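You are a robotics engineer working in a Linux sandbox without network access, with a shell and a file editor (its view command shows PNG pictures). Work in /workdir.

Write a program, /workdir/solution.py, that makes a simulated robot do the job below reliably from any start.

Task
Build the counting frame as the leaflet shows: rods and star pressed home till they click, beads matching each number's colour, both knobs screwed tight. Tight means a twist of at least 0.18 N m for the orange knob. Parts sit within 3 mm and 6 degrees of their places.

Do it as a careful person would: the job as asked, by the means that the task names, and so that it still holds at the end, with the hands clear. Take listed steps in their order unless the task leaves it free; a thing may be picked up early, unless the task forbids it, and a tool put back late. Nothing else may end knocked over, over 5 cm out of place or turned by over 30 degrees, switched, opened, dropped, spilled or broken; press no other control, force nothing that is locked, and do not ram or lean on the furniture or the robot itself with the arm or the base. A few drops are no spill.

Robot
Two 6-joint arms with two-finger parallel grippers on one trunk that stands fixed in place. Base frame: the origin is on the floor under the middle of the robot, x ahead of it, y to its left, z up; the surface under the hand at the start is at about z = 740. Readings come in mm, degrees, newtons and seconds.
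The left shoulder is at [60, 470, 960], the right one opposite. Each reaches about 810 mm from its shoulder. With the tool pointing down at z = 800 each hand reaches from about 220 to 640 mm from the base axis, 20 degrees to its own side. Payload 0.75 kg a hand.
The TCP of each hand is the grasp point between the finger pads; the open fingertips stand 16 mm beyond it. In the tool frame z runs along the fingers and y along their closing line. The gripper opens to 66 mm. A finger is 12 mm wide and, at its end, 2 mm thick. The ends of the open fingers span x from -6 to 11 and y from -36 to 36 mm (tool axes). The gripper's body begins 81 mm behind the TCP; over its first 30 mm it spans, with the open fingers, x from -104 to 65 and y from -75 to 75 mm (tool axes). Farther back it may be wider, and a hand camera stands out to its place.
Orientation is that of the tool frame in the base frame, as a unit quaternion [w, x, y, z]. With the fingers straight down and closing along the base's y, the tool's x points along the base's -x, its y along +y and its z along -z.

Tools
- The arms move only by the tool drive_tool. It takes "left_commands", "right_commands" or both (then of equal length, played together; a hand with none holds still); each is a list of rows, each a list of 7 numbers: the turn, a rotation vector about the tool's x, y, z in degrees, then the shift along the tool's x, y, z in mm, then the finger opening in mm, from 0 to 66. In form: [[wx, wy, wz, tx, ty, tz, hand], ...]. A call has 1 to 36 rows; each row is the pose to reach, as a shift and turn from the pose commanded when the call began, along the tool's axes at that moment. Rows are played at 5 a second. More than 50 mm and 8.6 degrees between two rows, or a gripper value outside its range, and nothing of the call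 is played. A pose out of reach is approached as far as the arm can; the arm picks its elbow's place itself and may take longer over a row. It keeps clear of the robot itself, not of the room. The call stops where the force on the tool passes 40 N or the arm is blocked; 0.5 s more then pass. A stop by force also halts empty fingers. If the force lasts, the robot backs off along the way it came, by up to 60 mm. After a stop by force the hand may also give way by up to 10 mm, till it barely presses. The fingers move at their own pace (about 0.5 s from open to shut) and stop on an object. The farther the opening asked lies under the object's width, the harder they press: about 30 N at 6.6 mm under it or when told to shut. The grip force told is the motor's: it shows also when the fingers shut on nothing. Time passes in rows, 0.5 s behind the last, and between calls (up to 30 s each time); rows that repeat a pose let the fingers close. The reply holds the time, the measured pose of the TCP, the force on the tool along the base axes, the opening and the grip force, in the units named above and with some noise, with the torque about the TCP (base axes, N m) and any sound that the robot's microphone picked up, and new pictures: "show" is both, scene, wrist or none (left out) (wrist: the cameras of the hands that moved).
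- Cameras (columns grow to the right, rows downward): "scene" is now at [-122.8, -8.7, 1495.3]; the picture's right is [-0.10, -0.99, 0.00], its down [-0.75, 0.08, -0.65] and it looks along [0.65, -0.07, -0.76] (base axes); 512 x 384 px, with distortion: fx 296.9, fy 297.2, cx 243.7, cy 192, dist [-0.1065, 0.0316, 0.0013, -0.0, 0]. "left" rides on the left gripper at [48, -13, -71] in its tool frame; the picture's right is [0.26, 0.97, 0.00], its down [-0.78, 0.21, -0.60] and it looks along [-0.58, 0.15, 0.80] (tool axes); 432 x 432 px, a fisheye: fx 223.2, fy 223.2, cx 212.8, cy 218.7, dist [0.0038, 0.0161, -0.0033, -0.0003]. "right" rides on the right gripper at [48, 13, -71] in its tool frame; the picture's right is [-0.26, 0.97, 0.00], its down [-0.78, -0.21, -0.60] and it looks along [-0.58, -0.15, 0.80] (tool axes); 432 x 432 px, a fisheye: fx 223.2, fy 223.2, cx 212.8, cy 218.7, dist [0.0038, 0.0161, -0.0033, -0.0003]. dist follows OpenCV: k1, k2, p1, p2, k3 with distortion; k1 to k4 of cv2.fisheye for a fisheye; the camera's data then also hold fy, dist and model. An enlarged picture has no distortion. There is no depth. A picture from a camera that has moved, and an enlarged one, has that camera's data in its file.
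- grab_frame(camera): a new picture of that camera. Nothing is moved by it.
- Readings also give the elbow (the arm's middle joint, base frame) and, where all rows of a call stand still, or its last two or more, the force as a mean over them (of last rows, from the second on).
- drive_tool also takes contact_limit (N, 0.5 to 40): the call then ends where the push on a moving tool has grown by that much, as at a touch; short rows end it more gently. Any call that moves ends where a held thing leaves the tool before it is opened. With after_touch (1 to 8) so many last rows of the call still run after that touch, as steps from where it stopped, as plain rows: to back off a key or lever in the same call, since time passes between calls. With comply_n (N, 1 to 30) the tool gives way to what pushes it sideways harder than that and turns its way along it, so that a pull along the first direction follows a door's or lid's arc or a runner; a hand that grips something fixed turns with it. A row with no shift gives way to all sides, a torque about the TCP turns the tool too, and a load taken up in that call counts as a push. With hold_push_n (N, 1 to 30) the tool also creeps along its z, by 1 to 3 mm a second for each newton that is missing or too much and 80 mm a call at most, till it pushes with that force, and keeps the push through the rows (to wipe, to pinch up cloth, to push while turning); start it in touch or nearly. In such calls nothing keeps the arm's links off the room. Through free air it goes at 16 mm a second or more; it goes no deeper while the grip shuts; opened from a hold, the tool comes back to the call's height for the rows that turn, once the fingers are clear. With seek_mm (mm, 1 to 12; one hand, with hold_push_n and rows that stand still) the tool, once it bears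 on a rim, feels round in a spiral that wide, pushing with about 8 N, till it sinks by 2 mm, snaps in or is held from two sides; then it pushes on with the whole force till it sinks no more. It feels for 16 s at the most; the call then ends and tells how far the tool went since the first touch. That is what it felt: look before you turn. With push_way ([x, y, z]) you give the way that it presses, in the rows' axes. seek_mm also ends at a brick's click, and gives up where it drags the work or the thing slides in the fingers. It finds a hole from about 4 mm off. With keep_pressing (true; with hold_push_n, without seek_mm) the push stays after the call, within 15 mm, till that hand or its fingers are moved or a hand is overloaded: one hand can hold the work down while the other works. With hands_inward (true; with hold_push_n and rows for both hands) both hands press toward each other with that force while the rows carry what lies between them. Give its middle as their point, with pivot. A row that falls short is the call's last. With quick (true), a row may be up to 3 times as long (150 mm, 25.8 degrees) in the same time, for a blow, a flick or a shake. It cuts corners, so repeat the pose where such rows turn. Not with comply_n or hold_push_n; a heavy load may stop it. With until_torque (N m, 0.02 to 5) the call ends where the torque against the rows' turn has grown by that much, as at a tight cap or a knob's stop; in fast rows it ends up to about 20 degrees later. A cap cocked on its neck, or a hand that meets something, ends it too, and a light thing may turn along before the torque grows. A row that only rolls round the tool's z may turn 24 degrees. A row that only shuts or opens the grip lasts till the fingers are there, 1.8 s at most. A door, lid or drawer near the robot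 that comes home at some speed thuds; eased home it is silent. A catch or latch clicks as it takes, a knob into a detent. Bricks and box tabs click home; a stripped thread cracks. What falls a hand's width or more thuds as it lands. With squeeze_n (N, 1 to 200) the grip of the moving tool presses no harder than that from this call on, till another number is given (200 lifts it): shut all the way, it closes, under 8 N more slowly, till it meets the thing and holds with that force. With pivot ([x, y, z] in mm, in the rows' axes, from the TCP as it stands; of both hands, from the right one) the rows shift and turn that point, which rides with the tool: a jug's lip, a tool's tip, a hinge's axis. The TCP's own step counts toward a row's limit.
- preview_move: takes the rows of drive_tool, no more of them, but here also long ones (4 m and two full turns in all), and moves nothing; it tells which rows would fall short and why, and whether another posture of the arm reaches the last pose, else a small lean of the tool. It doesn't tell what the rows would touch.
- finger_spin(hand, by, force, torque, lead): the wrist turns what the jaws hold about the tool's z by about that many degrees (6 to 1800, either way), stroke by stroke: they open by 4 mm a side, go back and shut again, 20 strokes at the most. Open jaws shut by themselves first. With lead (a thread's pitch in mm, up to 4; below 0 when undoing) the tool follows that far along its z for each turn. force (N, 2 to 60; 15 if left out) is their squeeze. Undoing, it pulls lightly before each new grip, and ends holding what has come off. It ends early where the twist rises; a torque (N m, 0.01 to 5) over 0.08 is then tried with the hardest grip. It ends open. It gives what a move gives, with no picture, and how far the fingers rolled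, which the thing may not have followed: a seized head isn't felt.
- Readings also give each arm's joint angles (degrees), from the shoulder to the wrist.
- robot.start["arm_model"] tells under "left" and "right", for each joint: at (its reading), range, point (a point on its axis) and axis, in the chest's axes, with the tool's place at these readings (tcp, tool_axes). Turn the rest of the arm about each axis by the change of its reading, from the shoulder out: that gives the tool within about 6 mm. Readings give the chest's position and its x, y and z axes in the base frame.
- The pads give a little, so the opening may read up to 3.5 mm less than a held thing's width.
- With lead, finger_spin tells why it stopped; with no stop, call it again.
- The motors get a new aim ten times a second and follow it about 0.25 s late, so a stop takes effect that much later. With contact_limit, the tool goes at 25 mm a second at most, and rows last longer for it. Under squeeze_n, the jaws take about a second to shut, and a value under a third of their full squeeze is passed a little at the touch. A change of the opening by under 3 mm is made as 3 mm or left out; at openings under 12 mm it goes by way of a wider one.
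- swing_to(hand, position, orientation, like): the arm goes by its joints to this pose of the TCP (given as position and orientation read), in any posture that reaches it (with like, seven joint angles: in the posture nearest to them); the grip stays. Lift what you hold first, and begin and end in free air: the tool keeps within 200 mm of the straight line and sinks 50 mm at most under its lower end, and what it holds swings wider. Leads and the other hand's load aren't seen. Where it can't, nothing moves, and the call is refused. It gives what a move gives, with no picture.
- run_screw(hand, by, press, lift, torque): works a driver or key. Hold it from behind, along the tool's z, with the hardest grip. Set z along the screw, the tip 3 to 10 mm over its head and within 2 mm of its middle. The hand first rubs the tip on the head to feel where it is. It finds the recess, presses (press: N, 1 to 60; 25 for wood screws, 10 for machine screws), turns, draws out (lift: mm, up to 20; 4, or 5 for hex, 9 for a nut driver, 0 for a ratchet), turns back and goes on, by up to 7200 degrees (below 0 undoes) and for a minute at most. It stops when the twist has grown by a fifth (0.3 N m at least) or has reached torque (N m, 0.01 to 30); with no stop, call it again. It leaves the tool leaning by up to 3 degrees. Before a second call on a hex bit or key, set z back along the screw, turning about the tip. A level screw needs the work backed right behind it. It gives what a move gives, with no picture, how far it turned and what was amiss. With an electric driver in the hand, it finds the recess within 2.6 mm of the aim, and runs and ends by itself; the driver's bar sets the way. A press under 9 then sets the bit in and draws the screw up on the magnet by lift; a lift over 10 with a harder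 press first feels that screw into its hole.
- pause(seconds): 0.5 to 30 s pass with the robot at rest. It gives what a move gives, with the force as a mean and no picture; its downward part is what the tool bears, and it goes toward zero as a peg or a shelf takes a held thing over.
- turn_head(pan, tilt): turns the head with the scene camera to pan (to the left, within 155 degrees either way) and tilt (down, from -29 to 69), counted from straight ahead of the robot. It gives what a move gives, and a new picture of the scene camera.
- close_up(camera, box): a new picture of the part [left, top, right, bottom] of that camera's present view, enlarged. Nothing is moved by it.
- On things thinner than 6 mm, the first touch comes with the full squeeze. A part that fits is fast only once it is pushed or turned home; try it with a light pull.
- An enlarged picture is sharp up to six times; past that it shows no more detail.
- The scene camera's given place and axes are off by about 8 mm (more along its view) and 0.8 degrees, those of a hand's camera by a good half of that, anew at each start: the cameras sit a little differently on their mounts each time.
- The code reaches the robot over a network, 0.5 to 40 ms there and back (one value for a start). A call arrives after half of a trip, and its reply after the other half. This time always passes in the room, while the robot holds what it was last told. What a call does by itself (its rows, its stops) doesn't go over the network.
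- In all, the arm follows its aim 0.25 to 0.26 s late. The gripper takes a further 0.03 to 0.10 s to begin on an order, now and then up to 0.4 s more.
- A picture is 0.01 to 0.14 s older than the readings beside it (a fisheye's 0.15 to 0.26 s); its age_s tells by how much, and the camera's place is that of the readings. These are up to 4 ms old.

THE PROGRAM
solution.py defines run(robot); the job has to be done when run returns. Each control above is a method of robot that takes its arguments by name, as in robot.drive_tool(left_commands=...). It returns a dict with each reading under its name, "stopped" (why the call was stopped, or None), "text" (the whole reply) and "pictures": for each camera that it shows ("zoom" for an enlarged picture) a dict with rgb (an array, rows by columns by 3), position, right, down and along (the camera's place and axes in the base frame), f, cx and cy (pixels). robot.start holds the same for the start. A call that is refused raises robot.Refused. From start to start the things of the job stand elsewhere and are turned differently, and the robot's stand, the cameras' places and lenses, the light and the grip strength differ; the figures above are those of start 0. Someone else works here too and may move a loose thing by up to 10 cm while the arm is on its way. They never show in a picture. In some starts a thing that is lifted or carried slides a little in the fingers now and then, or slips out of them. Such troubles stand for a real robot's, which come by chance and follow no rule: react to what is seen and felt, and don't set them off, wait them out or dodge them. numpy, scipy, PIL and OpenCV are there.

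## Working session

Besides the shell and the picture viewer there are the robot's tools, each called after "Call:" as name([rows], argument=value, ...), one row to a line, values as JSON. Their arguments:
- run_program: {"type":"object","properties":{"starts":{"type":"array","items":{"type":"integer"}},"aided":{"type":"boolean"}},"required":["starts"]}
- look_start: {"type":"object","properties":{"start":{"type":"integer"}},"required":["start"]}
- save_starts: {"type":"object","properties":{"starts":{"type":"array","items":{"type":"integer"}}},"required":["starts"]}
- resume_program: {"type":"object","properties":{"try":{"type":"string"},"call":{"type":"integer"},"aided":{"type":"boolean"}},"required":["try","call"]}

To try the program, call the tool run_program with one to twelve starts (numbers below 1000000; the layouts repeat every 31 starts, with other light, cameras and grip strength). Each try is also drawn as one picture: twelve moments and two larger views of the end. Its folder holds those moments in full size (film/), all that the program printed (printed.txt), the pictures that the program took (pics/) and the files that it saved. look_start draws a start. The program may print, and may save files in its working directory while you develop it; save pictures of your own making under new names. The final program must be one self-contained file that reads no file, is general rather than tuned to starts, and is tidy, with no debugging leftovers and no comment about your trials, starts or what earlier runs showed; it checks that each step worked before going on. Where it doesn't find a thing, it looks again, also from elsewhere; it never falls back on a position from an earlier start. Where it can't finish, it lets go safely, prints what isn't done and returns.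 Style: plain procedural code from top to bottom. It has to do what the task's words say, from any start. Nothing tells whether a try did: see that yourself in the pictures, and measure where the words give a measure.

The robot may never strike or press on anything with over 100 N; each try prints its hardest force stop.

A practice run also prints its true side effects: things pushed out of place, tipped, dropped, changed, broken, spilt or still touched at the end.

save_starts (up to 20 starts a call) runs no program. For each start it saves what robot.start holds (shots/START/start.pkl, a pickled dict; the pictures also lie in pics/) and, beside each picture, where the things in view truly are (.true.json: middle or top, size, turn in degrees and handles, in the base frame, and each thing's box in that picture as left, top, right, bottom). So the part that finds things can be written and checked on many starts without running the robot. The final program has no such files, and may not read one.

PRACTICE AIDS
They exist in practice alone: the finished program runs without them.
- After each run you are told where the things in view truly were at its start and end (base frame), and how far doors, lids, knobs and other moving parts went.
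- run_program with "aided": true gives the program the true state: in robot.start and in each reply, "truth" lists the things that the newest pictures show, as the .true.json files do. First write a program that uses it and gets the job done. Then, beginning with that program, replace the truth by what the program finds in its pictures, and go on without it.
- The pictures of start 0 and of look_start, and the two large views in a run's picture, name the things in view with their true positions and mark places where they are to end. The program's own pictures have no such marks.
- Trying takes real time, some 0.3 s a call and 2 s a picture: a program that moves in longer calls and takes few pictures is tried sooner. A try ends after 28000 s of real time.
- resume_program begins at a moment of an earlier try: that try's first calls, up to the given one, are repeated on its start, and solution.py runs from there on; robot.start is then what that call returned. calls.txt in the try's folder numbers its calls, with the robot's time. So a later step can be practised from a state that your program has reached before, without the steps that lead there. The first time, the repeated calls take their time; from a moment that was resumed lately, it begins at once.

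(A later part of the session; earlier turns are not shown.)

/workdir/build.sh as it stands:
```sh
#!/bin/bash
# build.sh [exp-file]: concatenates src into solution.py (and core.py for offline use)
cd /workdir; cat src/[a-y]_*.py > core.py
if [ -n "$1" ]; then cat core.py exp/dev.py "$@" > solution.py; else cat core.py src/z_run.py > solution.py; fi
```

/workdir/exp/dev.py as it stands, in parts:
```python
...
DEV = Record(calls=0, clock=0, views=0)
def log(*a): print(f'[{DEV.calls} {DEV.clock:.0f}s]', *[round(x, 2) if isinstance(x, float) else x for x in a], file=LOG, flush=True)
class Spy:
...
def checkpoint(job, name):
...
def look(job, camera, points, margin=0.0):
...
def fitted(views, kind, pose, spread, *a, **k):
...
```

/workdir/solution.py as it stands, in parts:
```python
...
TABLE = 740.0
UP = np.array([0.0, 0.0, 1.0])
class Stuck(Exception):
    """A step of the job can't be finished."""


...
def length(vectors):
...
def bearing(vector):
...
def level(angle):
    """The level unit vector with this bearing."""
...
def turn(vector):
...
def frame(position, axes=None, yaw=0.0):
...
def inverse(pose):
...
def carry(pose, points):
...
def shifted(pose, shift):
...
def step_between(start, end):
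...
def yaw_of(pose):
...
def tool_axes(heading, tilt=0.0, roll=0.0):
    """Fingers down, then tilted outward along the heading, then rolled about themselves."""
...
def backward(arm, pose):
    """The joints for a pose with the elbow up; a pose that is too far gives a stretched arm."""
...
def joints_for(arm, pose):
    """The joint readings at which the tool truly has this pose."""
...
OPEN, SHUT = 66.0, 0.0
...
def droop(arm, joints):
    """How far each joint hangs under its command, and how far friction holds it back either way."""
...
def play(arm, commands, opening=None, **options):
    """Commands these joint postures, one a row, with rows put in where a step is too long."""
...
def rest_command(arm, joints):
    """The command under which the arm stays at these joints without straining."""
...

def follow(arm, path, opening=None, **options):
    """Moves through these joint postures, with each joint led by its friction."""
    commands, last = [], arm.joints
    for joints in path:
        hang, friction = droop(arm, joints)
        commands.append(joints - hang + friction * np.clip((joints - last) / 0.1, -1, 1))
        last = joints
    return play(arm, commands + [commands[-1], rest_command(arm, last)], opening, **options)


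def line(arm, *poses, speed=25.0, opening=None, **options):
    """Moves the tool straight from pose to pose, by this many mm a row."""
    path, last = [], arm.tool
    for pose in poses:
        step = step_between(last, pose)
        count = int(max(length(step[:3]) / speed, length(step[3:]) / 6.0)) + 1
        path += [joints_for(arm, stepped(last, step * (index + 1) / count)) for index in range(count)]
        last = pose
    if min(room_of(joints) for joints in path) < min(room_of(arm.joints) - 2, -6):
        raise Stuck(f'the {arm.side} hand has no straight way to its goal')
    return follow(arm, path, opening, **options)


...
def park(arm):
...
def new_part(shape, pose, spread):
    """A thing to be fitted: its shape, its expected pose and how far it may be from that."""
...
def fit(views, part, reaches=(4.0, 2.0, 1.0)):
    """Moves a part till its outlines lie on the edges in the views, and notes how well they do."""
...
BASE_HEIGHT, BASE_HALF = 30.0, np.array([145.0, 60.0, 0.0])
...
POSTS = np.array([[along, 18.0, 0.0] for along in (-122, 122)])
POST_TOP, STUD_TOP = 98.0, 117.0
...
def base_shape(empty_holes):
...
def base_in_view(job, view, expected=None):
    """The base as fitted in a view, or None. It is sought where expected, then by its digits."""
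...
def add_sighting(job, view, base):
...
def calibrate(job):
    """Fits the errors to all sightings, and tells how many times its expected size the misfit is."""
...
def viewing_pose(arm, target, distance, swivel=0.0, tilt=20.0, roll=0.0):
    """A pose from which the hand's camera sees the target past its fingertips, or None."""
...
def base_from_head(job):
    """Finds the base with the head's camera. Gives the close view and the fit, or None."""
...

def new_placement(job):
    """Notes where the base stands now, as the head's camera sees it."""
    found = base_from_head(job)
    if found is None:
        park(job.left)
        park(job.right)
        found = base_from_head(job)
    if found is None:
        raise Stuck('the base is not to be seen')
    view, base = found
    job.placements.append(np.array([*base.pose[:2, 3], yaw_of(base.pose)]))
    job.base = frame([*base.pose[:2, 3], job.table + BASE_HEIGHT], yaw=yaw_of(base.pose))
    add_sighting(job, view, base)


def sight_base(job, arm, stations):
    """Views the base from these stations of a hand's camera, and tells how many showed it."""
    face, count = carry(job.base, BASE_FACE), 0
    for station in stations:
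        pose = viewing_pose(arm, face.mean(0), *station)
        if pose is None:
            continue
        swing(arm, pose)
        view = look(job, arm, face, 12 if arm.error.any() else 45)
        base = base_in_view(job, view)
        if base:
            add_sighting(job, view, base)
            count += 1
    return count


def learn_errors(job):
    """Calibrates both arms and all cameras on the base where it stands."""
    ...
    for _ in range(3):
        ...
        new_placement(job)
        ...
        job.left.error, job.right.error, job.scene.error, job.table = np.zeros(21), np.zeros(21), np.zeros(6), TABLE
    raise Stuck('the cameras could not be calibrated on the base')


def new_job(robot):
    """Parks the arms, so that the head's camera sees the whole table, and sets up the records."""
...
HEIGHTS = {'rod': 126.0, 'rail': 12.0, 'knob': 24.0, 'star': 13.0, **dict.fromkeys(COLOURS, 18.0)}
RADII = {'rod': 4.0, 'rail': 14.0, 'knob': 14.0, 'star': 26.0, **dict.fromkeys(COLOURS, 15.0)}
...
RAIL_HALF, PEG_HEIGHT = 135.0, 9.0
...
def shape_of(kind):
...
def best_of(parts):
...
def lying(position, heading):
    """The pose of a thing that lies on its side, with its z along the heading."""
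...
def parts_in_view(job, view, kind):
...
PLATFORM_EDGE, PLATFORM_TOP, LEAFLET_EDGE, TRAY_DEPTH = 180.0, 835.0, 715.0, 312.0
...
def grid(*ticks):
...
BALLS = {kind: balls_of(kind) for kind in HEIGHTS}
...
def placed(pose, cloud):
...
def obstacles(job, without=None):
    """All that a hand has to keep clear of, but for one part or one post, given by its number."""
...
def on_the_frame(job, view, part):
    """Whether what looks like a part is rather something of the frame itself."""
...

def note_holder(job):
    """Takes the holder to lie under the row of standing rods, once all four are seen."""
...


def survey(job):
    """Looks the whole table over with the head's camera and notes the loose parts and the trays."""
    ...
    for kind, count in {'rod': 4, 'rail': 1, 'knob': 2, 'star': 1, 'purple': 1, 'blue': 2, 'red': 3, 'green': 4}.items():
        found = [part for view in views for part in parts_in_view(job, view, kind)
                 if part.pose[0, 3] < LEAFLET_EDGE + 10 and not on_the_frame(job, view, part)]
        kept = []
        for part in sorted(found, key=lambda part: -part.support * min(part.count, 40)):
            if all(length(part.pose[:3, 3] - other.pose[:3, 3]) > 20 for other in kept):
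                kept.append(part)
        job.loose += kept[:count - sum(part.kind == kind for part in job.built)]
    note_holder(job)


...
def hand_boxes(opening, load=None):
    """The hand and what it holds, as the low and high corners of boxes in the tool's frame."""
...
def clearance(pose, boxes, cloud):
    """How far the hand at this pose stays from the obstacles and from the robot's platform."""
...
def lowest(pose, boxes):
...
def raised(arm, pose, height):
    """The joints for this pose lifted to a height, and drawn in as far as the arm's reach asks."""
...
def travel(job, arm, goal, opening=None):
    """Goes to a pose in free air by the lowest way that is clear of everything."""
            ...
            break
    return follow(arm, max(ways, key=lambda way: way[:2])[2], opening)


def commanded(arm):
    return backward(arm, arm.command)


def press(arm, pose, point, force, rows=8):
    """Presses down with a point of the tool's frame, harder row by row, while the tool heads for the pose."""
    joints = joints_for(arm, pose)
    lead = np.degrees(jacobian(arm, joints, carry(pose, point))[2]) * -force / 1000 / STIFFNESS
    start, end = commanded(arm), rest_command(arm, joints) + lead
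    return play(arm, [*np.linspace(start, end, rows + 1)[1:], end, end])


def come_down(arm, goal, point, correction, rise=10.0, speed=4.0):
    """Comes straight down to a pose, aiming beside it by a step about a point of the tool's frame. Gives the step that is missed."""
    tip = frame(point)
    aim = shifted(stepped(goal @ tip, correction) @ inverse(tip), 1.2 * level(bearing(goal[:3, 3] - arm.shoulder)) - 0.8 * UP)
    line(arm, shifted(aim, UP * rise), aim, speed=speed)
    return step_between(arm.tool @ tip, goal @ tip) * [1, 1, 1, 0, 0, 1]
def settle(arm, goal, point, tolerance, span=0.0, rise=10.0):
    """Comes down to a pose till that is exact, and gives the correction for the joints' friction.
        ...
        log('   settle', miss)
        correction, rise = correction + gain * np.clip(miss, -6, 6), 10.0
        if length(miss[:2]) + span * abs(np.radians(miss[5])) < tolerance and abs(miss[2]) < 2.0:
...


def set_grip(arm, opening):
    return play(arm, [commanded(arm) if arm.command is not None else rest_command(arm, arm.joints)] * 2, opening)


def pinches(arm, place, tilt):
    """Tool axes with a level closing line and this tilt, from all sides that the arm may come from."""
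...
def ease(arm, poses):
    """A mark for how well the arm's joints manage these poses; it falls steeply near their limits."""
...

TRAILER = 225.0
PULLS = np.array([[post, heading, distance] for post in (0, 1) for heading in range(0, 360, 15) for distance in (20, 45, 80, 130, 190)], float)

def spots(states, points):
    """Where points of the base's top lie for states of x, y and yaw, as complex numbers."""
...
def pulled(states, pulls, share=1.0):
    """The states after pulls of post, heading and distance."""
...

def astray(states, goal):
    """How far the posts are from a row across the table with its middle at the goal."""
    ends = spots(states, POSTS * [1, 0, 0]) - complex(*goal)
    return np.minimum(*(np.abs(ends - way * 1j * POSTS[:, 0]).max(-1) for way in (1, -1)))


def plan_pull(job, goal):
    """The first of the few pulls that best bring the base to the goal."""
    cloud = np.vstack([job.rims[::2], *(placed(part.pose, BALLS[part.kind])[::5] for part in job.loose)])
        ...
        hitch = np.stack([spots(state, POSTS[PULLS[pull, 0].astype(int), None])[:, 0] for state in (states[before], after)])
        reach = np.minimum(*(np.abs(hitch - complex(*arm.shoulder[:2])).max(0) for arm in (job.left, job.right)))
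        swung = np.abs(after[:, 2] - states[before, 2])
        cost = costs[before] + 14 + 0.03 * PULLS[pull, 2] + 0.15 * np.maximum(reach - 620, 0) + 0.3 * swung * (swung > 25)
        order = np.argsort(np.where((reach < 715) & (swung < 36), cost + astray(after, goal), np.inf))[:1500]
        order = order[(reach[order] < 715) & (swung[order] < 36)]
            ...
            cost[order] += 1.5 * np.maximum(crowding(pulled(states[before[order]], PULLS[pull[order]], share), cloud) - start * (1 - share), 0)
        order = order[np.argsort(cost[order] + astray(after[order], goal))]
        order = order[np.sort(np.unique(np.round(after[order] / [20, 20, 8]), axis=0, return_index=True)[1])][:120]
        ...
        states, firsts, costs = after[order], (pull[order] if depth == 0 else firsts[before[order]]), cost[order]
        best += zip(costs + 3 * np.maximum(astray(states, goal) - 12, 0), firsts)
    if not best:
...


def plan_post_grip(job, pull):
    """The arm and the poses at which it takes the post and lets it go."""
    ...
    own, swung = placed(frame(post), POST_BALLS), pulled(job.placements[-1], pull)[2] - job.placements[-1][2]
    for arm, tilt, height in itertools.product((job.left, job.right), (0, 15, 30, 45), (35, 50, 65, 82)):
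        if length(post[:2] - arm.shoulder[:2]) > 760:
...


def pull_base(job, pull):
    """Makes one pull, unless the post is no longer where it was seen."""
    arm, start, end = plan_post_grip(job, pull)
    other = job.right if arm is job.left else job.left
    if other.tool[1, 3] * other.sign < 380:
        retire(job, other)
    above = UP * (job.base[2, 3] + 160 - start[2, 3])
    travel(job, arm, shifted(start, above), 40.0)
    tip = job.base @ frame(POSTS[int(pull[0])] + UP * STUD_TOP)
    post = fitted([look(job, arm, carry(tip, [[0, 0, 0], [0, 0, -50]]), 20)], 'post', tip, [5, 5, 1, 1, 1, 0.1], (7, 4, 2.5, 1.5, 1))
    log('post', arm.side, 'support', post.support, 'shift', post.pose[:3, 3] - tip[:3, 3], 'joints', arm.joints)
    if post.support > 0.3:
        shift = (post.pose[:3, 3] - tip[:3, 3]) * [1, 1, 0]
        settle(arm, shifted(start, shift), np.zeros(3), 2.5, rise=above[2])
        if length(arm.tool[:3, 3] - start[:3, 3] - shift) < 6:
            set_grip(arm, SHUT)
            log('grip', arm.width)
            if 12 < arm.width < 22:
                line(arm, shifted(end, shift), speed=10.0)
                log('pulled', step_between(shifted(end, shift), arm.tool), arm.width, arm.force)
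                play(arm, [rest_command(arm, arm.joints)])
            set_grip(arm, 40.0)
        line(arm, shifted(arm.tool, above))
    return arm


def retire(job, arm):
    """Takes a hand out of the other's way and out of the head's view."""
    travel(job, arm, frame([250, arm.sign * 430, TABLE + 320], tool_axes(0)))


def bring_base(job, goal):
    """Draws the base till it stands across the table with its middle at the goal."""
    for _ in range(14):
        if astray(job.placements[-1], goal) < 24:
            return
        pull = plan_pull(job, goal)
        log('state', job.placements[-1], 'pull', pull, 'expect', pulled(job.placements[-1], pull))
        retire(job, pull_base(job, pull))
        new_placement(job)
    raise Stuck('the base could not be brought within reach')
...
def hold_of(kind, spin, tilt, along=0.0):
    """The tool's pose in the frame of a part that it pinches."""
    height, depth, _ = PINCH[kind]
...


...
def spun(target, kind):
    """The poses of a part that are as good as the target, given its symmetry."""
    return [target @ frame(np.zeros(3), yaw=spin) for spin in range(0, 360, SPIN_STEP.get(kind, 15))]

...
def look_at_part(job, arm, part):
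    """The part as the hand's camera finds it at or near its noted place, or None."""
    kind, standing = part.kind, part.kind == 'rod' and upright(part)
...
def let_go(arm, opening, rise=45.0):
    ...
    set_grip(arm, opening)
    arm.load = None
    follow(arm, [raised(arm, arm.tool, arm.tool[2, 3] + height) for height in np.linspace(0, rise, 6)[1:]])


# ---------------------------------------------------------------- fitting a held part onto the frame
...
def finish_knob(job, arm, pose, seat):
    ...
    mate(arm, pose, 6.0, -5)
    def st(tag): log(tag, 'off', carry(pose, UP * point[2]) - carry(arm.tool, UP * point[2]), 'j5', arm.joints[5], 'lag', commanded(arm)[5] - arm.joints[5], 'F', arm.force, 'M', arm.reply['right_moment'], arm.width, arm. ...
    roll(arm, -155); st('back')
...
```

View /workdir/view/a.png

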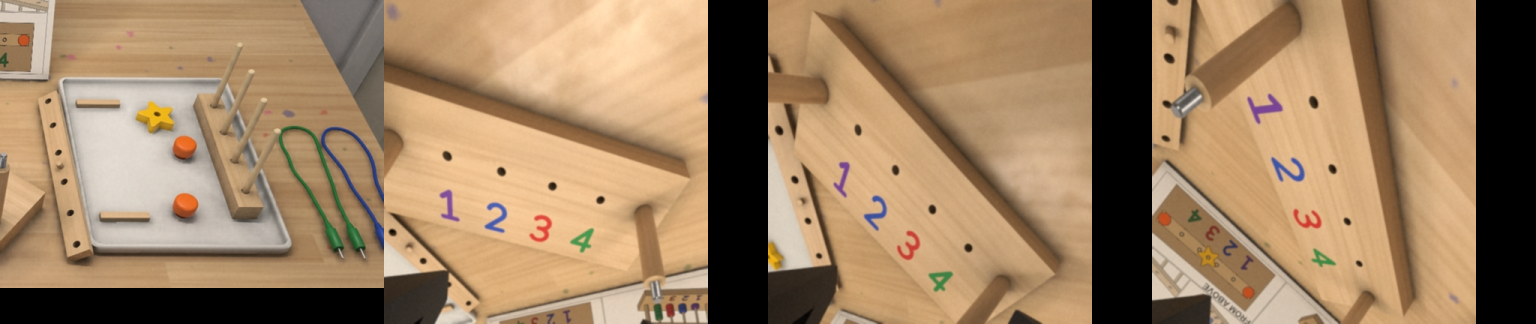

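```bash
cd /workdir; cp -r src src_old; python3 - <<'EOF'
def edit(name, *pairs):
    s=open(f'src/{name}.py').read()
    for a,b in pairs:
        assert s.count(a)==1,(name,a,s.count(a))
        s=s.replace(a,b)
    open(f'src/{name}.py','w').write(s)
def between(name,a,b,new):
    s=open(f'src/{name}.py').read(); i=s.index(a); j=s.index(b,i) if b else len(s)
    open(f'src/{name}.py','w').write(s[:i]+new+s[j:])
open('tools/ed.py','w').write('''def edit(name, *pairs):
    s=open(f'/workdir/src/{name}.py').read()
    for a,b in pairs:
        assert s.count(a)==1,(name,a,s.count(a))
        s=s.replace(a,b)
    open(f'/workdir/src/{name}.py','w').write(s)
def between(name,a,b,new):
    s=open(f'/workdir/src/{name}.py').read(); i=s.index(a); j=s.index(b,i) if b else len(s)
    open(f'/workdir/src/{name}.py','w').write(s[:i]+new+s[j:])
''')

edit('a_geometry',('''    """A step of the job can't be finished."""
''','''    """The job can't be finished."""


class Mishap(Exception):
    """Something didn't go as planned: look round and try again."""
'''))

edit('b_motion',('''    return play(arm, commands + [commands[-1], rest_command(arm, last)], opening, **options)
''','''    stopped = play(arm, commands + [commands[-1], rest_command(arm, last)], opening)
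    if stopped and stopped != 'out of reach':
        raise Mishap(stopped)
'''),('def follow(arm, path, opening=None, **options):','def follow(arm, path, opening=None):'),
('def line(arm, *poses, speed=25.0, opening=None, **options):','def line(arm, *poses, speed=25.0):'),
('''        raise Stuck(f'the {arm.side} hand has no straight way to its goal')
    return follow(arm, path, opening, **options)''','''        raise Mishap(f'the {arm.side} hand has no straight way to its goal')
    follow(arm, path)'''))

edit('h_hand',("    return follow(arm, max(ways, key=lambda way: way[:2])[2], opening)\n",'''    follow(arm, max(ways, key=lambda way: way[:2])[2], opening)


def retire(job, arm):
    """Takes a hand out of the other's way and out of the head's view."""
    if arm.tool[1, 3] * arm.sign < 380 or arm.tool[0, 3] > 300:
        travel(job, arm, frame([250, arm.sign * 430, TABLE + (200 if arm.load else 320)], tool_axes(0)))


def make_way(job, arm):
    retire(job, job.right if arm is job.left else job.left)


def nearest_arm(job, place):
    return min(job.left, job.right, key=lambda arm: length(place[:2] - arm.shoulder[:2]))


def lift(arm, rise, speed=10.0):
    follow(arm, [raised(arm, arm.tool, arm.tool[2, 3] + height) for height in np.linspace(0, rise, int(rise / speed) + 2)[1:]])
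'''),
('''    start, end = commanded(arm), rest_command(arm, joints) + lead
''','''    start, end = commanded(arm), rest_command(arm, joints) + lead + 0.5 * droop(arm, joints)[1] * np.eye(6)[1]
'''),
('''        correction, rise = correction + gain''','''        if miss[2] < -7:
            raise Mishap(f'the {arm.side} hand came down on something')
        correction, rise = correction + gain'''),
('''def commanded(arm):
    return backward(arm, arm.command)
''','''def commanded(arm):
    return rest_command(arm, arm.joints) if arm.command is None else backward(arm, arm.command)
'''),
('''    return play(arm, [commanded(arm) if arm.command is not None else rest_command(arm, arm.joints)] * 2, opening)
''','''    play(arm, [commanded(arm)] * 2, opening)


def let_go(arm, opening, rise=45.0):
    """Opens the fingers with the arm at ease, and lifts the hand off."""
    play(arm, [rest_command(arm, arm.joints)] * 2)
    set_grip(arm, opening)
    arm.load = None
    lift(arm, rise)
'''))

between('i_drag','def pull_base(',None,'''def pull_base(job, pull):
    """Makes one pull, unless the post is no longer where it was seen."""
    arm, start, end = plan_post_grip(job, pull)
    make_way(job, arm)
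    rise = job.base[2, 3] + 160 - start[2, 3]
    travel(job, arm, shifted(start, UP * rise), 40.0)
    tip = job.base @ frame(POSTS[int(pull[0])] + UP * STUD_TOP)
    post = fitted([look(job, arm, carry(tip, [[0, 0, 0], [0, 0, -50]]), 20)], 'post', tip, [5, 5, 1, 1, 1, 0.1], (7, 4, 2.5, 1.5, 1))
    log('post', arm.side, 'support', post.support, 'shift', post.pose[:3, 3] - tip[:3, 3], 'joints', arm.joints)
    if post.support < 0.3:
        return
    shift = (post.pose[:3, 3] - tip[:3, 3]) * [1, 1, 0]
    try:
        settle(arm, shifted(start, shift), np.zeros(3), 2.5, rise=rise)
        set_grip(arm, SHUT)
        log('grip', arm.width, arm.reply[arm.side + '_grasp_force'])
        if 12 < arm.width < 22:
            line(arm, shifted(end, shift), speed=10.0)
            log('pulled', step_between(shifted(end, shift), arm.tool), arm.width, arm.force)
    except Mishap as mishap:
        log('MISHAP', mishap)
        pass
    let_go(arm, 40.0, rise)


def bring_base(job):
    """Draws the base till it stands across the table at the working place, within both arms' reach."""
    for _ in range(16):
        if astray(job.placements[-1]) < 24:
            return
        pull = plan_pull(job)
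        log('state', job.placements[-1], 'pull', pull, 'expect', pulled(job.placements[-1], pull))
        pull_base(job, pull)
        find_base(job)
    if astray(job.placements[-1]) > 60:
        raise Stuck('the base could not be brought within reach')


def set_up_base(job):
    """Brings the base to the working place, and refines the calibration there."""
    bring_base(job)
    for arm in free_arms(job):
        sight_base(job, arm, ((300, 0, 15, 0), (300, 30, 20, 50), (300, -30, 20, -40)))
        park(arm)
    log('calibration', calibrate(job), job.placements[-1], job.table)
''')
edit('i_drag',('''def astray(states, goal):
    """How far the posts are from a row across the table with its middle at the goal."""
    ends = spots(states, POSTS * [1, 0, 0]) - complex(*goal)''','''def astray(states):
    """How far the base's ends are from standing across the table at the working place."""
    ends = spots(states, POSTS * [1, 0, 0]) - WORKING_PLACE'''),
("TRAILER = 225.0\n","TRAILER, WORKING_PLACE = 225.0, 285 - 10j\n"),
('''def plan_pull(job, goal):
    """The first of the few pulls that best bring the base to the goal."""''','''def free_arms(job):
    return [arm for arm in (job.left, job.right) if not arm.load]


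def plan_pull(job):
    """The first of the few pulls that best bring the base to the working place."""'''),
("np.minimum(*(np.abs(hitch - complex(*arm.shoulder[:2])).max(0) for arm in (job.left, job.right)))","np.min([np.abs(hitch - complex(*arm.shoulder[:2])).max(0) for arm in free_arms(job)], 0)"),
("astray(after, goal)","astray(after)"),("astray(after[order], goal)","astray(after[order])"),("astray(states, goal) - 12","astray(states) - 12"),
("itertools.product((job.left, job.right), (0, 15","itertools.product(free_arms(job), (0, 15"))
EOF
cat > src/ha_search.py <<'EOF'


# ---------------------------------------------------------------- looking again

def hand_views(job, places):
    """Views of these places on the table from above, each by the nearer hand's camera."""
    for x, y in places:
        place = np.array([x, y, job.table])
        arm = nearest_arm(job, place)
        pose = None if arm.load else viewing_pose(arm, place, 340, 0, 5)
        if pose is not None:
            make_way(job, arm)
            travel(job, arm, pose, OPEN)
            yield look(job, arm, place + grid([-140, 140], [-140, 140], [0]))


def find_base(job):
    """Notes where the base stands now. Where the head doesn't see it, the hands look for it."""
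    retire(job, job.left)
    retire(job, job.right)
    found = base_from_head(job)
    if found is None:
        x, y = job.base[:2, 3]
        for view in hand_views(job, [(x, y), (x + 60, y - 60), (x + 60, y + 60), (x - 40, y - 100), (x - 40, y + 100)]):
            base = base_in_view(job, view, job.base)
            if base:
                found = view, base
                break
        retire(job, job.left)
        retire(job, job.right)
    if found is None:
        raise Stuck('the base is not to be seen')
    add_placement(job, *found)


def search(job, kind):
    """Looks for a part that the head doesn't see, with the hands' cameras."""
    for view in hand_views(job, [(x, side * y) for side in (1, -1) for x, y in ((230, 110), (420, 60), (280, 330), (540, 260), (540, 460))]):
        found = loose_in_view(job, view, kind)
        if found:
            job.loose.append(best_of(found))
            return
EOF
python3 - <<'EOF'
import sys; sys.path.insert(0,'/workdir')
from tools.ed import *
between('e_calibration','def new_placement(','def sight_base(','''def add_placement(job, view, base):
    job.placements.append(np.array([*base.pose[:2, 3], yaw_of(base.pose)]))
    job.base = frame([*base.pose[:2, 3], job.table + BASE_HEIGHT], yaw=yaw_of(base.pose))
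    add_sighting(job, view, base)


''')
edit('e_calibration',('''        new_placement(job)
        counts = []''','''        found = base_from_head(job)
        if found is None:
            continue
        add_placement(job, *found)
        counts = []'''),("'the cameras could not be calibrated on the base'","'the base is not seen well enough to calibrate the cameras on it'"))
edit('g_survey',('''def note_holder(job):''','''def loose_in_view(job, view, kind):
    return [part for part in parts_in_view(job, view, kind) if part.pose[0, 3] < LEAFLET_EDGE + 10 and not on_the_frame(job, view, part)]


def note_holder(job):'''),
('''        found = [part for view in views for part in parts_in_view(job, view, kind)
                 if part.pose[0, 3] < LEAFLET_EDGE + 10 and not on_the_frame(job, view, part)]
        kept = []
''','''        count -= sum(part.kind == kind for part in [*job.built, job.left.load, job.right.load] if part)
        found, kept = [part for view in views if count for part in loose_in_view(job, view, kind)], []
'''),
("        job.loose += kept[:count - sum(part.kind == kind for part in job.built)]\n    note_holder(job)\n","        job.loose += kept[:count]\n    note_holder(job)\n    log('survey', [(p.kind, *p.pose[:3, 3].round().astype(int).tolist(), round(p.pose[2, 2].item(), 1), round(float(p.support), 2)) for p in job.loose])\n"))
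EOF
cat > src/j_pick.py <<'EOF'


# ---------------------------------------------------------------- picking up

# The height on the part at which it is pinched, how far along the fingers that lies, and its width there.
PINCH = {'rod': (48.0, 3.0, 8.0), 'rail': (1.5, 10.0, 28.0), 'knob': (3.5, 10.0, 28.0), 'star': (1.5, 11.0, 44.0),
         **dict.fromkeys(COLOURS, (2.5, 10.0, 30.0))}
SPIN_STEP = {'rail': 180, 'star': 72}
TILTS = (0, 10, 20, 30, 40, 50, -40, -50)
FLIP = frame(np.zeros(3), turn([0, 180, 0]))


def upright(part):
    return part.pose[2, 2] > 0.75


def hold_of(kind, spin, tilt, along=0.0, back=0.0):
    """The tool's pose in the frame of a part that it pinches."""
    height, depth, _ = PINCH[kind]
    axes = tool_axes(spin, tilt)
    return frame([along, 0, height] - (depth + back) * axes[:, 2], axes)


def holds_of(part, tilt):
    """The ways to pinch a part with this tilt of the tool against its axis, in groups that are alike
    for what follows, each with what it costs."""
    if part.kind == 'rail':
        return [([hold_of('rail', spin, tilt, along, back)], abs(along) / 20 + back / 2)
                for spin in (0, 180) for along in (0, -50, 50) for back in (0, 4.5)]
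    if part.kind == 'star':
        return [([shifted(hold_of('star', point + side, tilt), 4.0 * level(point))], 0) for point in range(0, 360, 72) for side in (90, -90)]
    if abs(part.pose[2, 2]) > 0.75:
        return [([hold_of(part.kind, spin, tilt) for spin in range(0, 360, 15)], 0)]
    return [([hold_of(part.kind, bearing(part.pose[2, :2]) + 180 * (tilt > 0), tilt, 0, 12 * (part.kind == 'rod'))], 0)]


def best_pose(job, arm, poses, opening, cloud, rise):
    """The best of these working poses by the room in the joints and round the hand, with its mark."""
    best, boxes = (-np.inf, None), hand_boxes(opening)
    for mark, pose in sorted([(ease(arm, [pose, shifted(pose, UP * rise)]), pose) for pose in poses if pose[2, 2] < -0.5], key=lambda pair: -pair[0]):
        if mark > best[0]:
            room = min(clearance(pose, boxes, cloud), clearance(shifted(pose, UP * 15), boxes, cloud), lowest(pose, boxes) - job.table + 4)
            best = max(best, (mark + 0.25 * min(room - 8, 0) + 2.5 * min(room - 2, 0), pose), key=lambda pair: pair[0])
    return best


def spun(target, kind):
    """The poses of a part that are as good as the target, given its symmetry."""
    return [target @ frame(np.zeros(3), yaw=spin) for spin in range(0, 360, SPIN_STEP.get(kind, 15))]


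def plan_pick(job, arm, part, target, tilts):
    """The best way to take a part such that it can be brought to the target too."""
    cloud, width, best = obstacles(job, part), PINCH[part.kind][2], Record(mark=-np.inf)
    turned = [] if upright(part) or part.kind in ('knob', 'rail') else [part.pose @ FLIP]
    for pose, tilt, gap in itertools.product([part.pose] + turned, tilts, (18.0, 9.0)):
        for group, cost in holds_of(Record(kind=part.kind, pose=pose), tilt):
            cost += min(abs(tilt), 50) / 25 + (18 - gap) / 6
            if 6 - cost > best.mark:
                mark, tool = best_pose(job, arm, [pose @ hold for hold in group], width + gap, cloud, 45)
                if mark + 3 - cost > best.mark:
                    mark += best_pose(job, arm, [goal @ group[0] for goal in spun(target, part.kind)], width + 8, cloud, 35)[0] - cost
                    if mark > best.mark:
                        best = Record(mark=mark, arm=arm, part=part, pose=pose, tool=tool, opening=width + gap)
    return best


def look_at_part(job, arm, part):
    """The part as the hand's camera finds it at or near its noted place, or None."""
    kind, standing = part.kind, part.kind == 'rod' and upright(part)
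    points = carry(part.pose, [[0, 0, 63], [0, 0, -10]] if kind == 'rod' else [[-80, 0, 0], [80, 0, 0]] if kind == 'rail' else [[0, 0, 0]])
    view = look(job, arm, points, RADII[kind] + 14)
    spread = [6, 6, 3, 8, 8, 3] if kind == 'rail' else [6, 6, 2.5, 0.7, 0.7, 0.1] if standing else [6, 6, 2.5, 2, 2, 0.1 if upright(part) and kind != 'star' else 8]
    guesses = [part.pose] + ([shifted(part.pose, 6 * level(angle)) for angle in range(0, 360, 60)] if kind in ('rod', 'rail') else [])
    fits = [fitted([view], kind, guess, spread, (7, 4, 2.5, 1.5, 1, 1), *((60.0, (-25, 70)) if standing else ())) for guess in guesses]
    seen = max(fits, key=lambda fit: fit.support - 0.04 * standing * length(step_between(part.pose, fit.pose)[3:]))
    log('look', kind, 'support', seen.support, seen.count, 'step', step_between(part.pose, seen.pose))
    return seen if seen.support > 0.45 and seen.count > 25 else None


def holding(arm):
    return arm.load is not None and abs(arm.width + 1.5 - PINCH[arm.load.kind][2]) < (3.5 if arm.load.kind == 'rod' else 7)


def look_at_load(job, arm):
    """Measures how the part sits in the hand, where it may have slid or swung."""
    load, kind = arm.load, arm.load.kind
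    points = [[0, 0, 63], [0, 0, -63]] if kind == 'rod' else [[-125, 0, 0], [75, 0, 0], [-75, 0, 0], [125, 0, 0]] if kind == 'rail' else [[0, 0, 0]]
    view = look(job, arm, carry(arm.tool @ load.grip, points), RADII[kind] + 12)
    view.pose, pinch = inverse(arm.tool) @ view.pose, frame(UP * PINCH[kind][1])
    spread, window = ([1, 1, 1.5, 1, 3, 1], (PINCH[kind][0], (-70, 28))) if kind == 'rod' else ([4, 1.5, 4, 1, 3, 3 if kind in SPIN_STEP else 1], ())
    fits = []
    for swing_angle, slide in itertools.product((0, 5, -5, 10, -10, 18, -18), (0, 6, -6)):
        guess = pinch @ frame(UP * slide, turn([0, swing_angle, 0])) @ inverse(pinch) @ load.grip
        fits.append((fitted([view], kind, guess, spread, (5, 3, 2, 1.5, 1, 1), *window), 0.005 * abs(swing_angle) + 0.01 * abs(slide)))
        if fits[0][0].support > (0.85 if kind == 'rod' else 0.55):
            break
    seen = max(fits, key=lambda pair: pair[0].support - pair[1])[0]
    log('load', kind, 'support', seen.support, seen.count, len(fits), 'step', step_between(load.grip, seen.pose), 'grip', seen.pose[:3, 3])
    if not holding(arm) or seen.count < 15:
        raise Mishap(f'the {kind} is not seen in the hand')
    load.grip = seen.pose


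def pick(job, plan):
    """Takes a part and lifts it."""
    arm, kind = plan.arm, plan.part.kind
    log('PICK', kind, arm.side, plan.mark, plan.opening, joints_for(arm, plan.tool), 'tilt', np.degrees(np.arccos(-plan.tool[2, 2])), plan.pose[:3, 3])
    make_way(job, arm)
    travel(job, arm, shifted(plan.tool, UP * 45), plan.opening)
    seen = look_at_part(job, arm, Record(kind=kind, pose=plan.pose))
    if seen is None:
        raise Mishap(f'the {kind} is not where it was')
    pose = seen.pose @ inverse(plan.pose) @ plan.tool
    settle(arm, pose, UP * PINCH[kind][1], 0.7 if kind == 'knob' else 1.8, rise=35.0)
    if kind == 'rod' and not upright(seen):
        line(arm, shifted(arm.tool, -3 * UP), speed=2.0)
    set_grip(arm, SHUT)
    grip = inverse(arm.tool) @ seen.pose
    arm.load = Record(kind=kind, grip=shifted(grip, [0, (inverse(pose) @ seen.pose - grip)[1, 3], 0]))
    log('grip', arm.width, step_between(pose, arm.tool), arm.reply[arm.side + '_grasp_force'])
    if not holding(arm):
        let_go(arm, plan.opening)
        raise Mishap(f'the fingers missed the {kind}')
    job.loose = [other for other in job.loose if other is not plan.part]
    lift(arm, 42.0)


def put_down(job, arm, place):
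    """Sets the held part down at a pose on the table."""
    load = arm.load
    look_at_load(job, arm)
    pose = best_pose(job, arm, [goal @ inverse(load.grip) for goal in spun(place, load.kind)], arm.width + 10, obstacles(job), 35)[1]
    if pose is None:
        raise Mishap(f'the {load.kind} sits askew in the hand')
    travel(job, arm, shifted(pose, UP * 35))
    line(arm, shifted(pose, UP * 10), shifted(pose, -UP), speed=4.0)
    job.loose.append(Record(kind=load.kind, pose=frame((arm.tool @ load.grip)[:3, 3], (pose @ load.grip)[:3, :3]), support=1.0))
    let_go(arm, PINCH[load.kind][2] + 12)


def resting_places(job, part, arm, standing):
    """Free places on the table from which this arm takes a part easily, upright or on its side."""
    cloud, places = obstacles(job, part), []
    for spot in grid(range(250, 520, 30), range(-330, 331, 30), [job.table]):
        heading = bearing(spot - arm.shoulder)
        place = frame(spot + UP * HEIGHTS[part.kind] / 2, yaw=heading) if standing else lying(spot + UP * RADII[part.kind], heading + 90)
        if 330 < length(spot[:2] - arm.shoulder[:2]) < 550:
            body = placed(place, BALLS[part.kind][::3])
            if np.min(length(body[:, None, :2] - cloud[:, :2]) - cloud[:, 3]) > 32:
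                places.append(place)
    return places


def plan_relay(job, part, target):
    """A plan for laying a part elsewhere or another way up, such that it can then be brought to the target."""
    last, first = nearest_arm(job, target[:3, 3]), nearest_arm(job, part.pose[:3, 3])
    best, spot = Record(mark=-np.inf), None
    for standing in (False,) if part.kind == 'rod' else (True, False):
        places = resting_places(job, part, last if standing else first, standing)
        places.sort(key=lambda place: abs(length(place[:2, 3] - first.shoulder[:2]) - 480))
        if standing:
            places = (place for place in places if best_pose(job, last, [place @ hold for hold in holds_of(Record(kind=part.kind, pose=place), 0)[0][0]],
                                                            PINCH[part.kind][2] + 18, obstacles(job, part), 45)[0] > 2)
        for place in itertools.islice(places, 5):
            plan = plan_pick(job, first, part, place, TILTS if standing else (90, 60, 120, 135))
            if plan.mark > best.mark:
                best, spot = plan, place
        if best.mark > -6:
            break
    return best, spot


def fetch(job, kind, target):
    """Takes a part of this kind such that it can be brought to the target, by way of the table if need be. Gives the arm."""
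    for _ in range(4):
        parts = [part for part in job.loose if part.kind == kind]
        if not parts:
            raise Mishap(f'no loose {kind} is to be seen')
        plans = [plan_pick(job, arm, part, target, (0,) if kind == 'knob' else TILTS)
                 for part in parts for arm in (job.left, job.right) if length(part.pose[:2, 3] - arm.shoulder[:2]) < 780]
        plan = max(plans + [Record(mark=-np.inf)], key=lambda plan: plan.mark)
        relay, spot = plan_relay(job, min(parts, key=lambda part: part.pose[0, 3]), target) if plan.mark < -2 else (plan, None)
        log('plans', kind, plan.mark, relay.mark, None if spot is None else spot[:3, 3])
        if max(plan.mark, relay.mark) < -25:
            raise Stuck(f'no hand can take the {kind} as it lies')
        if plan.mark > relay.mark - 4:
            pick(job, plan)
            return plan.arm
        pick(job, relay)
        put_down(job, relay.arm, spot)
    raise Mishap(f'the {kind} could not be taken')
EOF
cat > src/k_place.py <<'EOF'


# ---------------------------------------------------------------- putting a held part onto the frame
# A seat is the pose that a part has on the finished frame, in the base's frame.

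ROD_TOP, RAIL_TOP = 108.0, 110.0
# The height at which a part's lower end first meets what it goes on or into, how much lower it is tried,
# and how much lower it has to get to be on.
ENTRY = {'rod': (0.0, 10.0, 4.5), 'rail': (STUD_TOP, 8.0, 5.0), 'knob': (STUD_TOP, 6.0, 0.7), 'star': (RAIL_TOP + PEG_HEIGHT, 8.0, 3.5),
         **dict.fromkeys(COLOURS, (ROD_TOP, 12.0, 6.0))}


def first_touch(kind, seat):
    """The pose over its seat at which a part begins to go on."""
    return shifted(seat, UP * (ENTRY[kind][0] + HEIGHTS[kind] / 2 - seat[2, 3]))


def frame_shape(job):
    """The digits and holes of the base with the studs and rods that stand free on it."""
    railed = any(part.kind == 'rail' for part in job.built)
    columns = [('post', post + UP * STUD_TOP, -7 if railed else -50) for post in POSTS]
    columns += [('rod', part.pose[:3, 3], 30) for part in job.built if part.kind == 'rod' and not railed]

    def shape(eye):
        return base_shape(job.empty_holes)(eye) + [(points[points[:, 2] > least] + place, tangents[points[:, 2] > least], edge)
                                                    for kind, place, least in columns for points, tangents, edge in shape_of(kind)(eye - place)]
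    return shape


def look_at_frame(job, arm, seat):
    """The base's pose as the hand's camera finds it round a seat."""
    along = np.clip(seat[0, 3], -45, 45)
    view = look(job, arm, carry(job.base, np.vstack([grid([along - 50, along + 50], [-50, 22], [0]), seat[:3, 3]])), 8)
    fits = []
    for shift in [np.zeros(3)] + [distance * level(angle) for distance in (7, 14) for angle in range(0, 360, 45)]:
        fits.append(fit([view], new_part(frame_shape(job), shifted(job.base, shift), [4, 4, 1, 0.2, 0.2, 2]), (5, 3, 2, 1, 1)))
        if fits[-1].count > 100 and fits[-1].support > 0.38:
            break
    base = max(fits, key=lambda base: base.count)
    log('frame', base.support, base.count, len(fits), step_between(job.base, base.pose))
    DEV.frame(view, base)
    if base.count < 60 or base.support < 0.25:
        raise Mishap('the base is not where it was')
    if length(carry(base.pose, POSTS) - carry(job.base, POSTS)).max() > 3:
        job.base = frame([*base.pose[:2, 3], job.base[2, 3]], yaw=yaw_of(base.pose))
    return base.pose


def hover(job, arm, seat):
    """Brings the held part over its seat and measures both. Gives the tool's pose at first touch."""
    load = arm.load
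    for _ in range(3):
        touches = spun(job.base @ first_touch(load.kind, seat), load.kind)
        mark, pose = best_pose(job, arm, [touch @ inverse(load.grip) for touch in touches], arm.width + 8, obstacles(job), 35)
        log('hover', mark, None if pose is None else joints_for(arm, pose))
        if mark < -30:
            break
        touch = inverse(job.base) @ pose @ load.grip
        travel(job, arm, shifted(pose, UP * 35))
        look_at_load(job, arm)
        exact = look_at_frame(job, arm, touch) @ touch @ inverse(load.grip)
        step = step_between(pose, exact)
        if length(step[:3]) < 15 and length(step[3:]) < 7:
            return exact
    raise Mishap(f'the {load.kind} sits askew in the hand')


def lower_end(load):
    return carry(load.grip, -UP * HEIGHTS[load.kind] / 2)


def sunk(arm, pose, point):
    """How far a point of the tool's frame lies under its place at this pose."""
    return (carry(pose, point) - carry(arm.tool, point))[2]


def mate(arm, pose, radius):
    """Lowers the held part past its first touch, and tries this far to each side till it goes on.
    Gives the tool's pose at first touch as corrected, or None."""
    kind, point = arm.load.kind, lower_end(arm.load)
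    _, depth, enough = ENTRY[kind]
    correction = settle(arm, shifted(pose, UP * 5), point, 2.0 if kind in COLOURS else 0.9, POSTS[1, 0] * (kind == 'rail'), 25.0)
    for offset in [np.zeros(3)] * 2 + [radius * level(angle) for angle in np.linspace(0, 360, int(4 * radius), endpoint=False)]:
        miss = come_down(arm, shifted(pose, offset - UP * depth), point, correction, depth + 10)
        log('   mate', offset, miss, 'depth', depth + miss[2], arm.force, arm.width)
        if not holding(arm):
            raise Mishap(f'the {kind} slipped out')
        if sunk(arm, pose, point) > enough:
            return shifted(pose, (offset + correction[:3]) * [1, 1, 0])
        correction += 0.3 * np.clip(miss, -2, 2) * [1, 1, 0, 0, 0, 1]
    return None


def press_home(arm, pose, point, forces):
    """Presses with each of these forces till there is a click, or till the hand slips past its pose."""
    for force in forces:
        if arm.clicked or sunk(arm, pose, point) > 3 or press(arm, pose, point, force, 4):
            break
        log('   press', force, carry(pose, point) - carry(arm.tool, point), arm.force, arm.clicked)


def roll(arm, angle, **options):
    """Turns the last joint alone to this angle. Tells whether that was stopped."""
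    start = commanded(arm)
    end = np.append(start[:5], angle)
    return play(arm, [*np.linspace(start, end, int(abs(angle - start[5]) / 23) + 2)[1:], end], **options)


def slide_on(job, arm, pose, seat):
    """Takes a part that has gone on down toward its seat and lets it go. Tells whether it went down."""
    kind, point = arm.load.kind, lower_end(arm.load)
    depth = first_touch(kind, seat)[2, 3] - seat[2, 3]
    if kind == 'knob':
        roll(arm, 160.0)
        let_go(arm, 40.0, 0.0)
        return True
    if kind in COLOURS:
        cloud, boxes = obstacles(job), hand_boxes(40.0)
        depth = max([deep for deep in range(20, 50, 5) if deep < depth - 2 and clearance(shifted(pose, -UP * deep), boxes, cloud) > 5], default=20)
    line(arm, shifted(pose, -UP * (depth + 3 * (kind == 'rail'))), speed=4.0)
    log('slid', depth, sunk(arm, pose, point), arm.force)
    if sunk(arm, pose, point) < (10 if kind in COLOURS else depth - 8):
        return False
    if kind in ('rod', 'star'):
        press_home(arm, shifted(pose, -UP * depth), point, (9, 15, 20))
    let_go(arm, min(PINCH[kind][2] + 12, OPEN), depth + 25.0 if kind in COLOURS else 45.0)
    return True


def put_on(job, arm, seat):
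    """Puts the held part on its seat."""
    arm.clicked = False
    for radius in (1.1, 1.1, 2.1, 3.0):
        pose = mate(arm, hover(job, arm, seat), radius)
        if pose is not None and slide_on(job, arm, pose, seat):
            return
        lift(arm, 35.0, 6.0)
    raise Mishap(f'the {arm.load.kind} does not go on')
EOF
cat > src/l_fasten.py <<'EOF'


# ---------------------------------------------------------------- making fast and checking

FINGERTIP = np.array([1.0, 0.0, 16.0])
TIGHT, STROKE = 0.18, 155.0


def go_over(job, arm, place, opening):
    """Hovers over a place on the frame, as upright as may be. Gives the pose with the fingertips on that place."""
    make_way(job, arm)
    cloud, plans = obstacles(job), []
    for tilt in (0, 10, 20, 30, 40):
        mark, pose = best_pose(job, arm, [frame(place - axes @ FINGERTIP, axes) for axes in pinches(arm, place, tilt)], 4.0, cloud, 35)
        plans.append((mark - tilt / 10, pose))
    pose = max(plans, key=lambda plan: plan[0])[1]
    travel(job, arm, shifted(pose, UP * 35), opening)
    return pose


def off_seat(seen, base, seat):
    """The step from its seat to where a part is seen, with the turn taken as the least that its symmetry allows."""
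    return min((step_between(pose, seen.pose) for pose in spun(base @ seat, seen.kind)), key=lambda step: length(step[3:]))


def press_on_top(job, kind, seat):
    """Presses a rod or the star home with the shut fingertips. Tells whether it clicked."""
    top = carry(job.base @ seat, UP * (HEIGHTS[kind] / 2 + 1.5))
    arm = nearest_arm(job, top)
    pose = go_over(job, arm, top, 30.0)
    base = look_at_frame(job, arm, seat)
    seen = look_at_part(job, arm, Record(kind=kind, pose=base @ shifted(seat, 1.5 * UP)))
    if seen is None:
        return False
    if kind == 'star' and (abs(off_seat(seen, base, seat)[5]) > 4 or length(off_seat(seen, base, seat)[:3]) > 6):
        job.loose.append(seen)
        return False
    aside, home = ((carry(place, UP * HEIGHTS[kind] / 2) - top) * [1, 1, 0] for place in (seen.pose, base @ seat))
    log('on top', arm.side, aside, home, np.degrees(np.arccos(-pose[2, 2])))
    set_grip(arm, 2.0)
    correction = settle(arm, shifted(pose, aside + UP * 5), FINGERTIP, 1.0, rise=25.0)
    come_down(arm, shifted(pose, aside - UP * 5), FINGERTIP, correction, 14.0)
    arm.clicked = False
    press_home(arm, shifted(pose, home - 2 * UP), FINGERTIP, (10, 17, 23, 28, 33, 38))
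    let_go(arm, 2.0, 30.0)
    if not arm.clicked:
        raise Mishap(f'the {kind} did not click')
    return True


def twist_felt(arm, steps):
    """The mean twist about the tool's axis while the last joint turns on by small steps."""
    twists = []
    for _ in range(steps):
        roll(arm, commanded(arm)[5] + 4.0)
        twists.append(np.dot(arm.reply[arm.side + '_moment'], arm.tool[:3, 2]))
    log('twists', np.array(twists))
    return np.mean(twists[1:])


def grip_knob(job, arm, knob, angle):
    """Looks at the knob on its stud and grips it in line with the tool, with the last joint at this angle.
    Gives the knob as seen, or None."""
    roll(arm, angle)
    seen = look_at_part(job, arm, knob)
    if seen is None or not upright(seen):
        return None
    height, depth, _ = PINCH['knob']
    pose = frame(seen.pose[:3, 3] + UP * (height + depth), tool_axes(yaw_of(arm.tool) + 180))
    miss = carry(pose, UP * depth) - carry(arm.tool, UP * depth)
    if length(miss[:2]) > 1.2 or abs(miss[2]) > 2.5:
        settle(arm, pose, UP * depth, 0.9, rise=max(-miss[2], 8.0))
    set_grip(arm, SHUT)
    log('knob grip', arm.width, miss, carry(pose, UP * depth) - carry(arm.tool, UP * depth))
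    if not 22 < arm.width < 31:
        let_go(arm, 40.0)
        raise Mishap('the fingers missed the knob')
    return seen


def screw_tight(job, seat):
    """Turns the knob on its stud, stroke by stroke, till it is down and tight. Tells whether it was there."""
    knob = Record(kind='knob', pose=job.base @ shifted(seat, 5 * UP))
    arm = nearest_arm(job, knob.pose[:3, 3])
    if length(arm.tool[:3, 3] - knob.pose[:3, 3]) > 30:
        go_over(job, arm, carry(knob.pose, UP * 12), 40.0)
    met, weak = False, 0
    for _ in range(18):
        if met:
            roll(arm, -60.0)
            friction = twist_felt(arm, 4)
        knob = grip_knob(job, arm, knob, commanded(arm)[5] if met else -STROKE)
        if knob is None:
            lift(arm, 45.0)
            return False
        height = knob.pose[2, 3] - (job.base @ seat)[2, 3]
        log('knob height', height, met)
        if height > 6.5:
            press(arm, arm.tool, np.zeros(3), 4, 2)
        if met:
            twist = twist_felt(arm, 7) - friction
            log('TWIST', twist, friction)
            weak += twist > 0.1
            if height < 2.5 and (twist > TIGHT * 1.1 or weak == 3):
                let_go(arm, 40.0)
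                if twist < TIGHT:
                    print(f'A knob turns no further with this grip, at a twist of about {twist:.2f} N m.')
                return True
        met = bool(roll(arm, STROKE, until_torque=0.1)) or height < 0.3
        let_go(arm, 40.0, 0.0)
    lift(arm, 45.0)
    raise Stuck('a knob does not screw down tight')


def lies_on_seat(job, arm, kind, seat):
    """Whether a bead or the rail lies on its seat. A rail that hangs on the studs counts as loose again."""
    place = (job.base @ seat)[:3, 3]
    if length(arm.tool[:2, 3] - place[:2]) > 60:
        go_over(job, arm, np.append(place[:2], job.base[2, 3] + STUD_TOP), 40.0)
    base = look_at_frame(job, arm, seat)
    if kind == 'rail':
        seen = look_at_part(job, arm, Record(kind=kind, pose=base @ seat)) or look_at_part(job, arm, Record(kind=kind, pose=base @ first_touch(kind, seat)))
        if seen is None:
            return False
        step = off_seat(seen, base, seat)
        log('rail off', step)
        if length(step[:3]) + POSTS[1, 0] * np.radians(length(np.cross(step[3:], base[:3, 0]))) < 3.5:
            return True
        job.loose.append(seen)
        return False
    seen = fitted([look(job, arm, place, 26)], kind, base @ seat, [1, 1, 0.7, 1, 1, 0.1], (2.5, 1.5, 1))
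    log('seated', kind, seen.support, seen.count, step_between(base @ seat, seen.pose))
    return seen.support > 0.35


def made_fast(job, arm, kind, seat):
    """Does what is left to do for a part on its seat. Tells whether it is there and finished."""
    if kind in ('rod', 'star'):
        return arm.clicked or press_on_top(job, kind, seat)
    return screw_tight(job, seat) if kind == 'knob' else lies_on_seat(job, arm, kind, seat)
EOF
cat > src/m_job.py <<'EOF'


# ---------------------------------------------------------------- the job

STEPS = [(f'rod {number + 1}', 'rod', frame(hole + UP * (ROD_TOP - 63))) for number, hole in enumerate(HOLES)]
STEPS += [(f'{colour} bead {layer + 1}', colour, frame(hole + UP * (9 + 18 * layer)))
          for number, (colour, hole) in enumerate(zip(COLOURS, HOLES)) for layer in range(number + 1)]
STEPS += [('the top rail', 'rail', frame(POSTS.mean(0) + UP * (RAIL_TOP - 6)))]
STEPS += [(f'knob {number + 1}', 'knob', frame(post + UP * (RAIL_TOP + 11))) for number, post in enumerate(POSTS)]
STEPS += [('the star', 'star', frame(POSTS.mean(0) + UP * (RAIL_TOP + 6.5), yaw=90))]


def carrier(job):
    return next((arm for arm in (job.left, job.right) if arm.load), None)


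def take_stock(job, kind):
    """Backs the hands off, and finds the base and the loose parts anew."""
    for arm in (job.left, job.right):
        if arm.tool[2, 3] < job.table + 250:
            if holding(arm):
                lift(arm, 40.0)
            else:
                let_go(arm, min(max(arm.width + 10, 24.0), OPEN), 40.0)
        elif not holding(arm):
            arm.load = None
    find_base(job)
    survey(job)
    if astray(job.placements[-1]) > 45:
        bring_base(job)
    if not carrier(job) and not any(part.kind == kind for part in job.loose):
        search(job, kind)


def install(job, kind, seat):
    """Fetches a part, puts it on its seat and makes it fast. After a mishap it looks round and takes the work up again."""
    arm, shaken = None, False
    for _ in range(12):
        try:
            if shaken:
                take_stock(job, kind)
            if carrier(job) or (arm is None and any(part.kind == kind for part in job.loose)):
                arm = carrier(job) or fetch(job, kind, job.base @ first_touch(kind, seat))
                put_on(job, arm, seat)
            elif arm is None:
                arm = nearest_arm(job, (job.base @ seat)[:3, 3])
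                arm.clicked = False
            loose = len(job.loose)
            if made_fast(job, arm, kind, seat):
                return
            arm, shaken = None, len(job.loose) == loose
            log('NOT THERE', kind)
        except Mishap as mishap:
            log('MISHAP', mishap)
            shaken = True
    raise Stuck(f'the {kind} could not be put in place')


def build(job):
    learn_errors(job)
    survey(job)
    set_up_base(job)
    survey(job)
    assemble(job)


def assemble(job):
    for name, kind, seat in STEPS[len(job.built):]:
        checkpoint(job, name.replace(' ', '_'))
        install(job, kind, seat)
        job.built.append(Record(kind=kind, pose=seat))
        job.empty_holes = job.empty_holes[1:]


def clear_hands(job):
    """Sets down what a hand still holds, and takes both hands away."""
    for arm in (job.left, job.right):
        if holding(arm):
            places = resting_places(job, arm.load, arm, True)
            put_down(job, arm, min(places, key=lambda place: length(place[:2, 3] - arm.tool[:2, 3])))
        retire(job, arm)
EOF
cat > exp/full.py <<'EOF'
def run(robot):
    robot = Spy(robot); job = new_job(robot)
    try: build(job); log('ALL DONE')
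    except Exception: log('FAILED', traceback.format_exc())
    try: clear_hands(job); final_pictures(job)
    except Exception: log('FAILED', traceback.format_exc())
EOF
cat >> exp/dev.py <<'EOF'
def final_pictures(job):
    look(job, job.scene, carry(job.base, grid([-150, 150], [-65, 65], [0, 135])))
EOF
python3 - <<'EOF'
import sys; sys.path.insert(0,'/workdir')
from tools.ed import *
edit('h_hand',("""    arm.load = None
    lift(arm, rise)
""","""    arm.load = None
    if rise:
        lift(arm, rise)
"""))
EOF
./build.sh exp/full.py; python3 -m pyflakes solution.py 2>/dev/null | head; python3 -c "import solution"; rm -f log.txt; LC_ALL=C ls src; ls src/[a-y]_*.py
```

```text
a_geometry.py
b_motion.py
c_vision.py
d_base.py
e_calibration.py
f_parts.py
g_survey.py
h_hand.py
ha_search.py
i_drag.py
j_pick.py
k_place.py
l_fasten.py
m_job.py
src/a_geometry.py
src/b_motion.py
src/c_vision.py
src/d_base.py
src/e_calibration.py
src/f_parts.py
src/g_survey.py
src/h_hand.py
src/i_drag.py
src/j_pick.py
src/k_place.py
src/l_fasten.py
src/m_job.py
```

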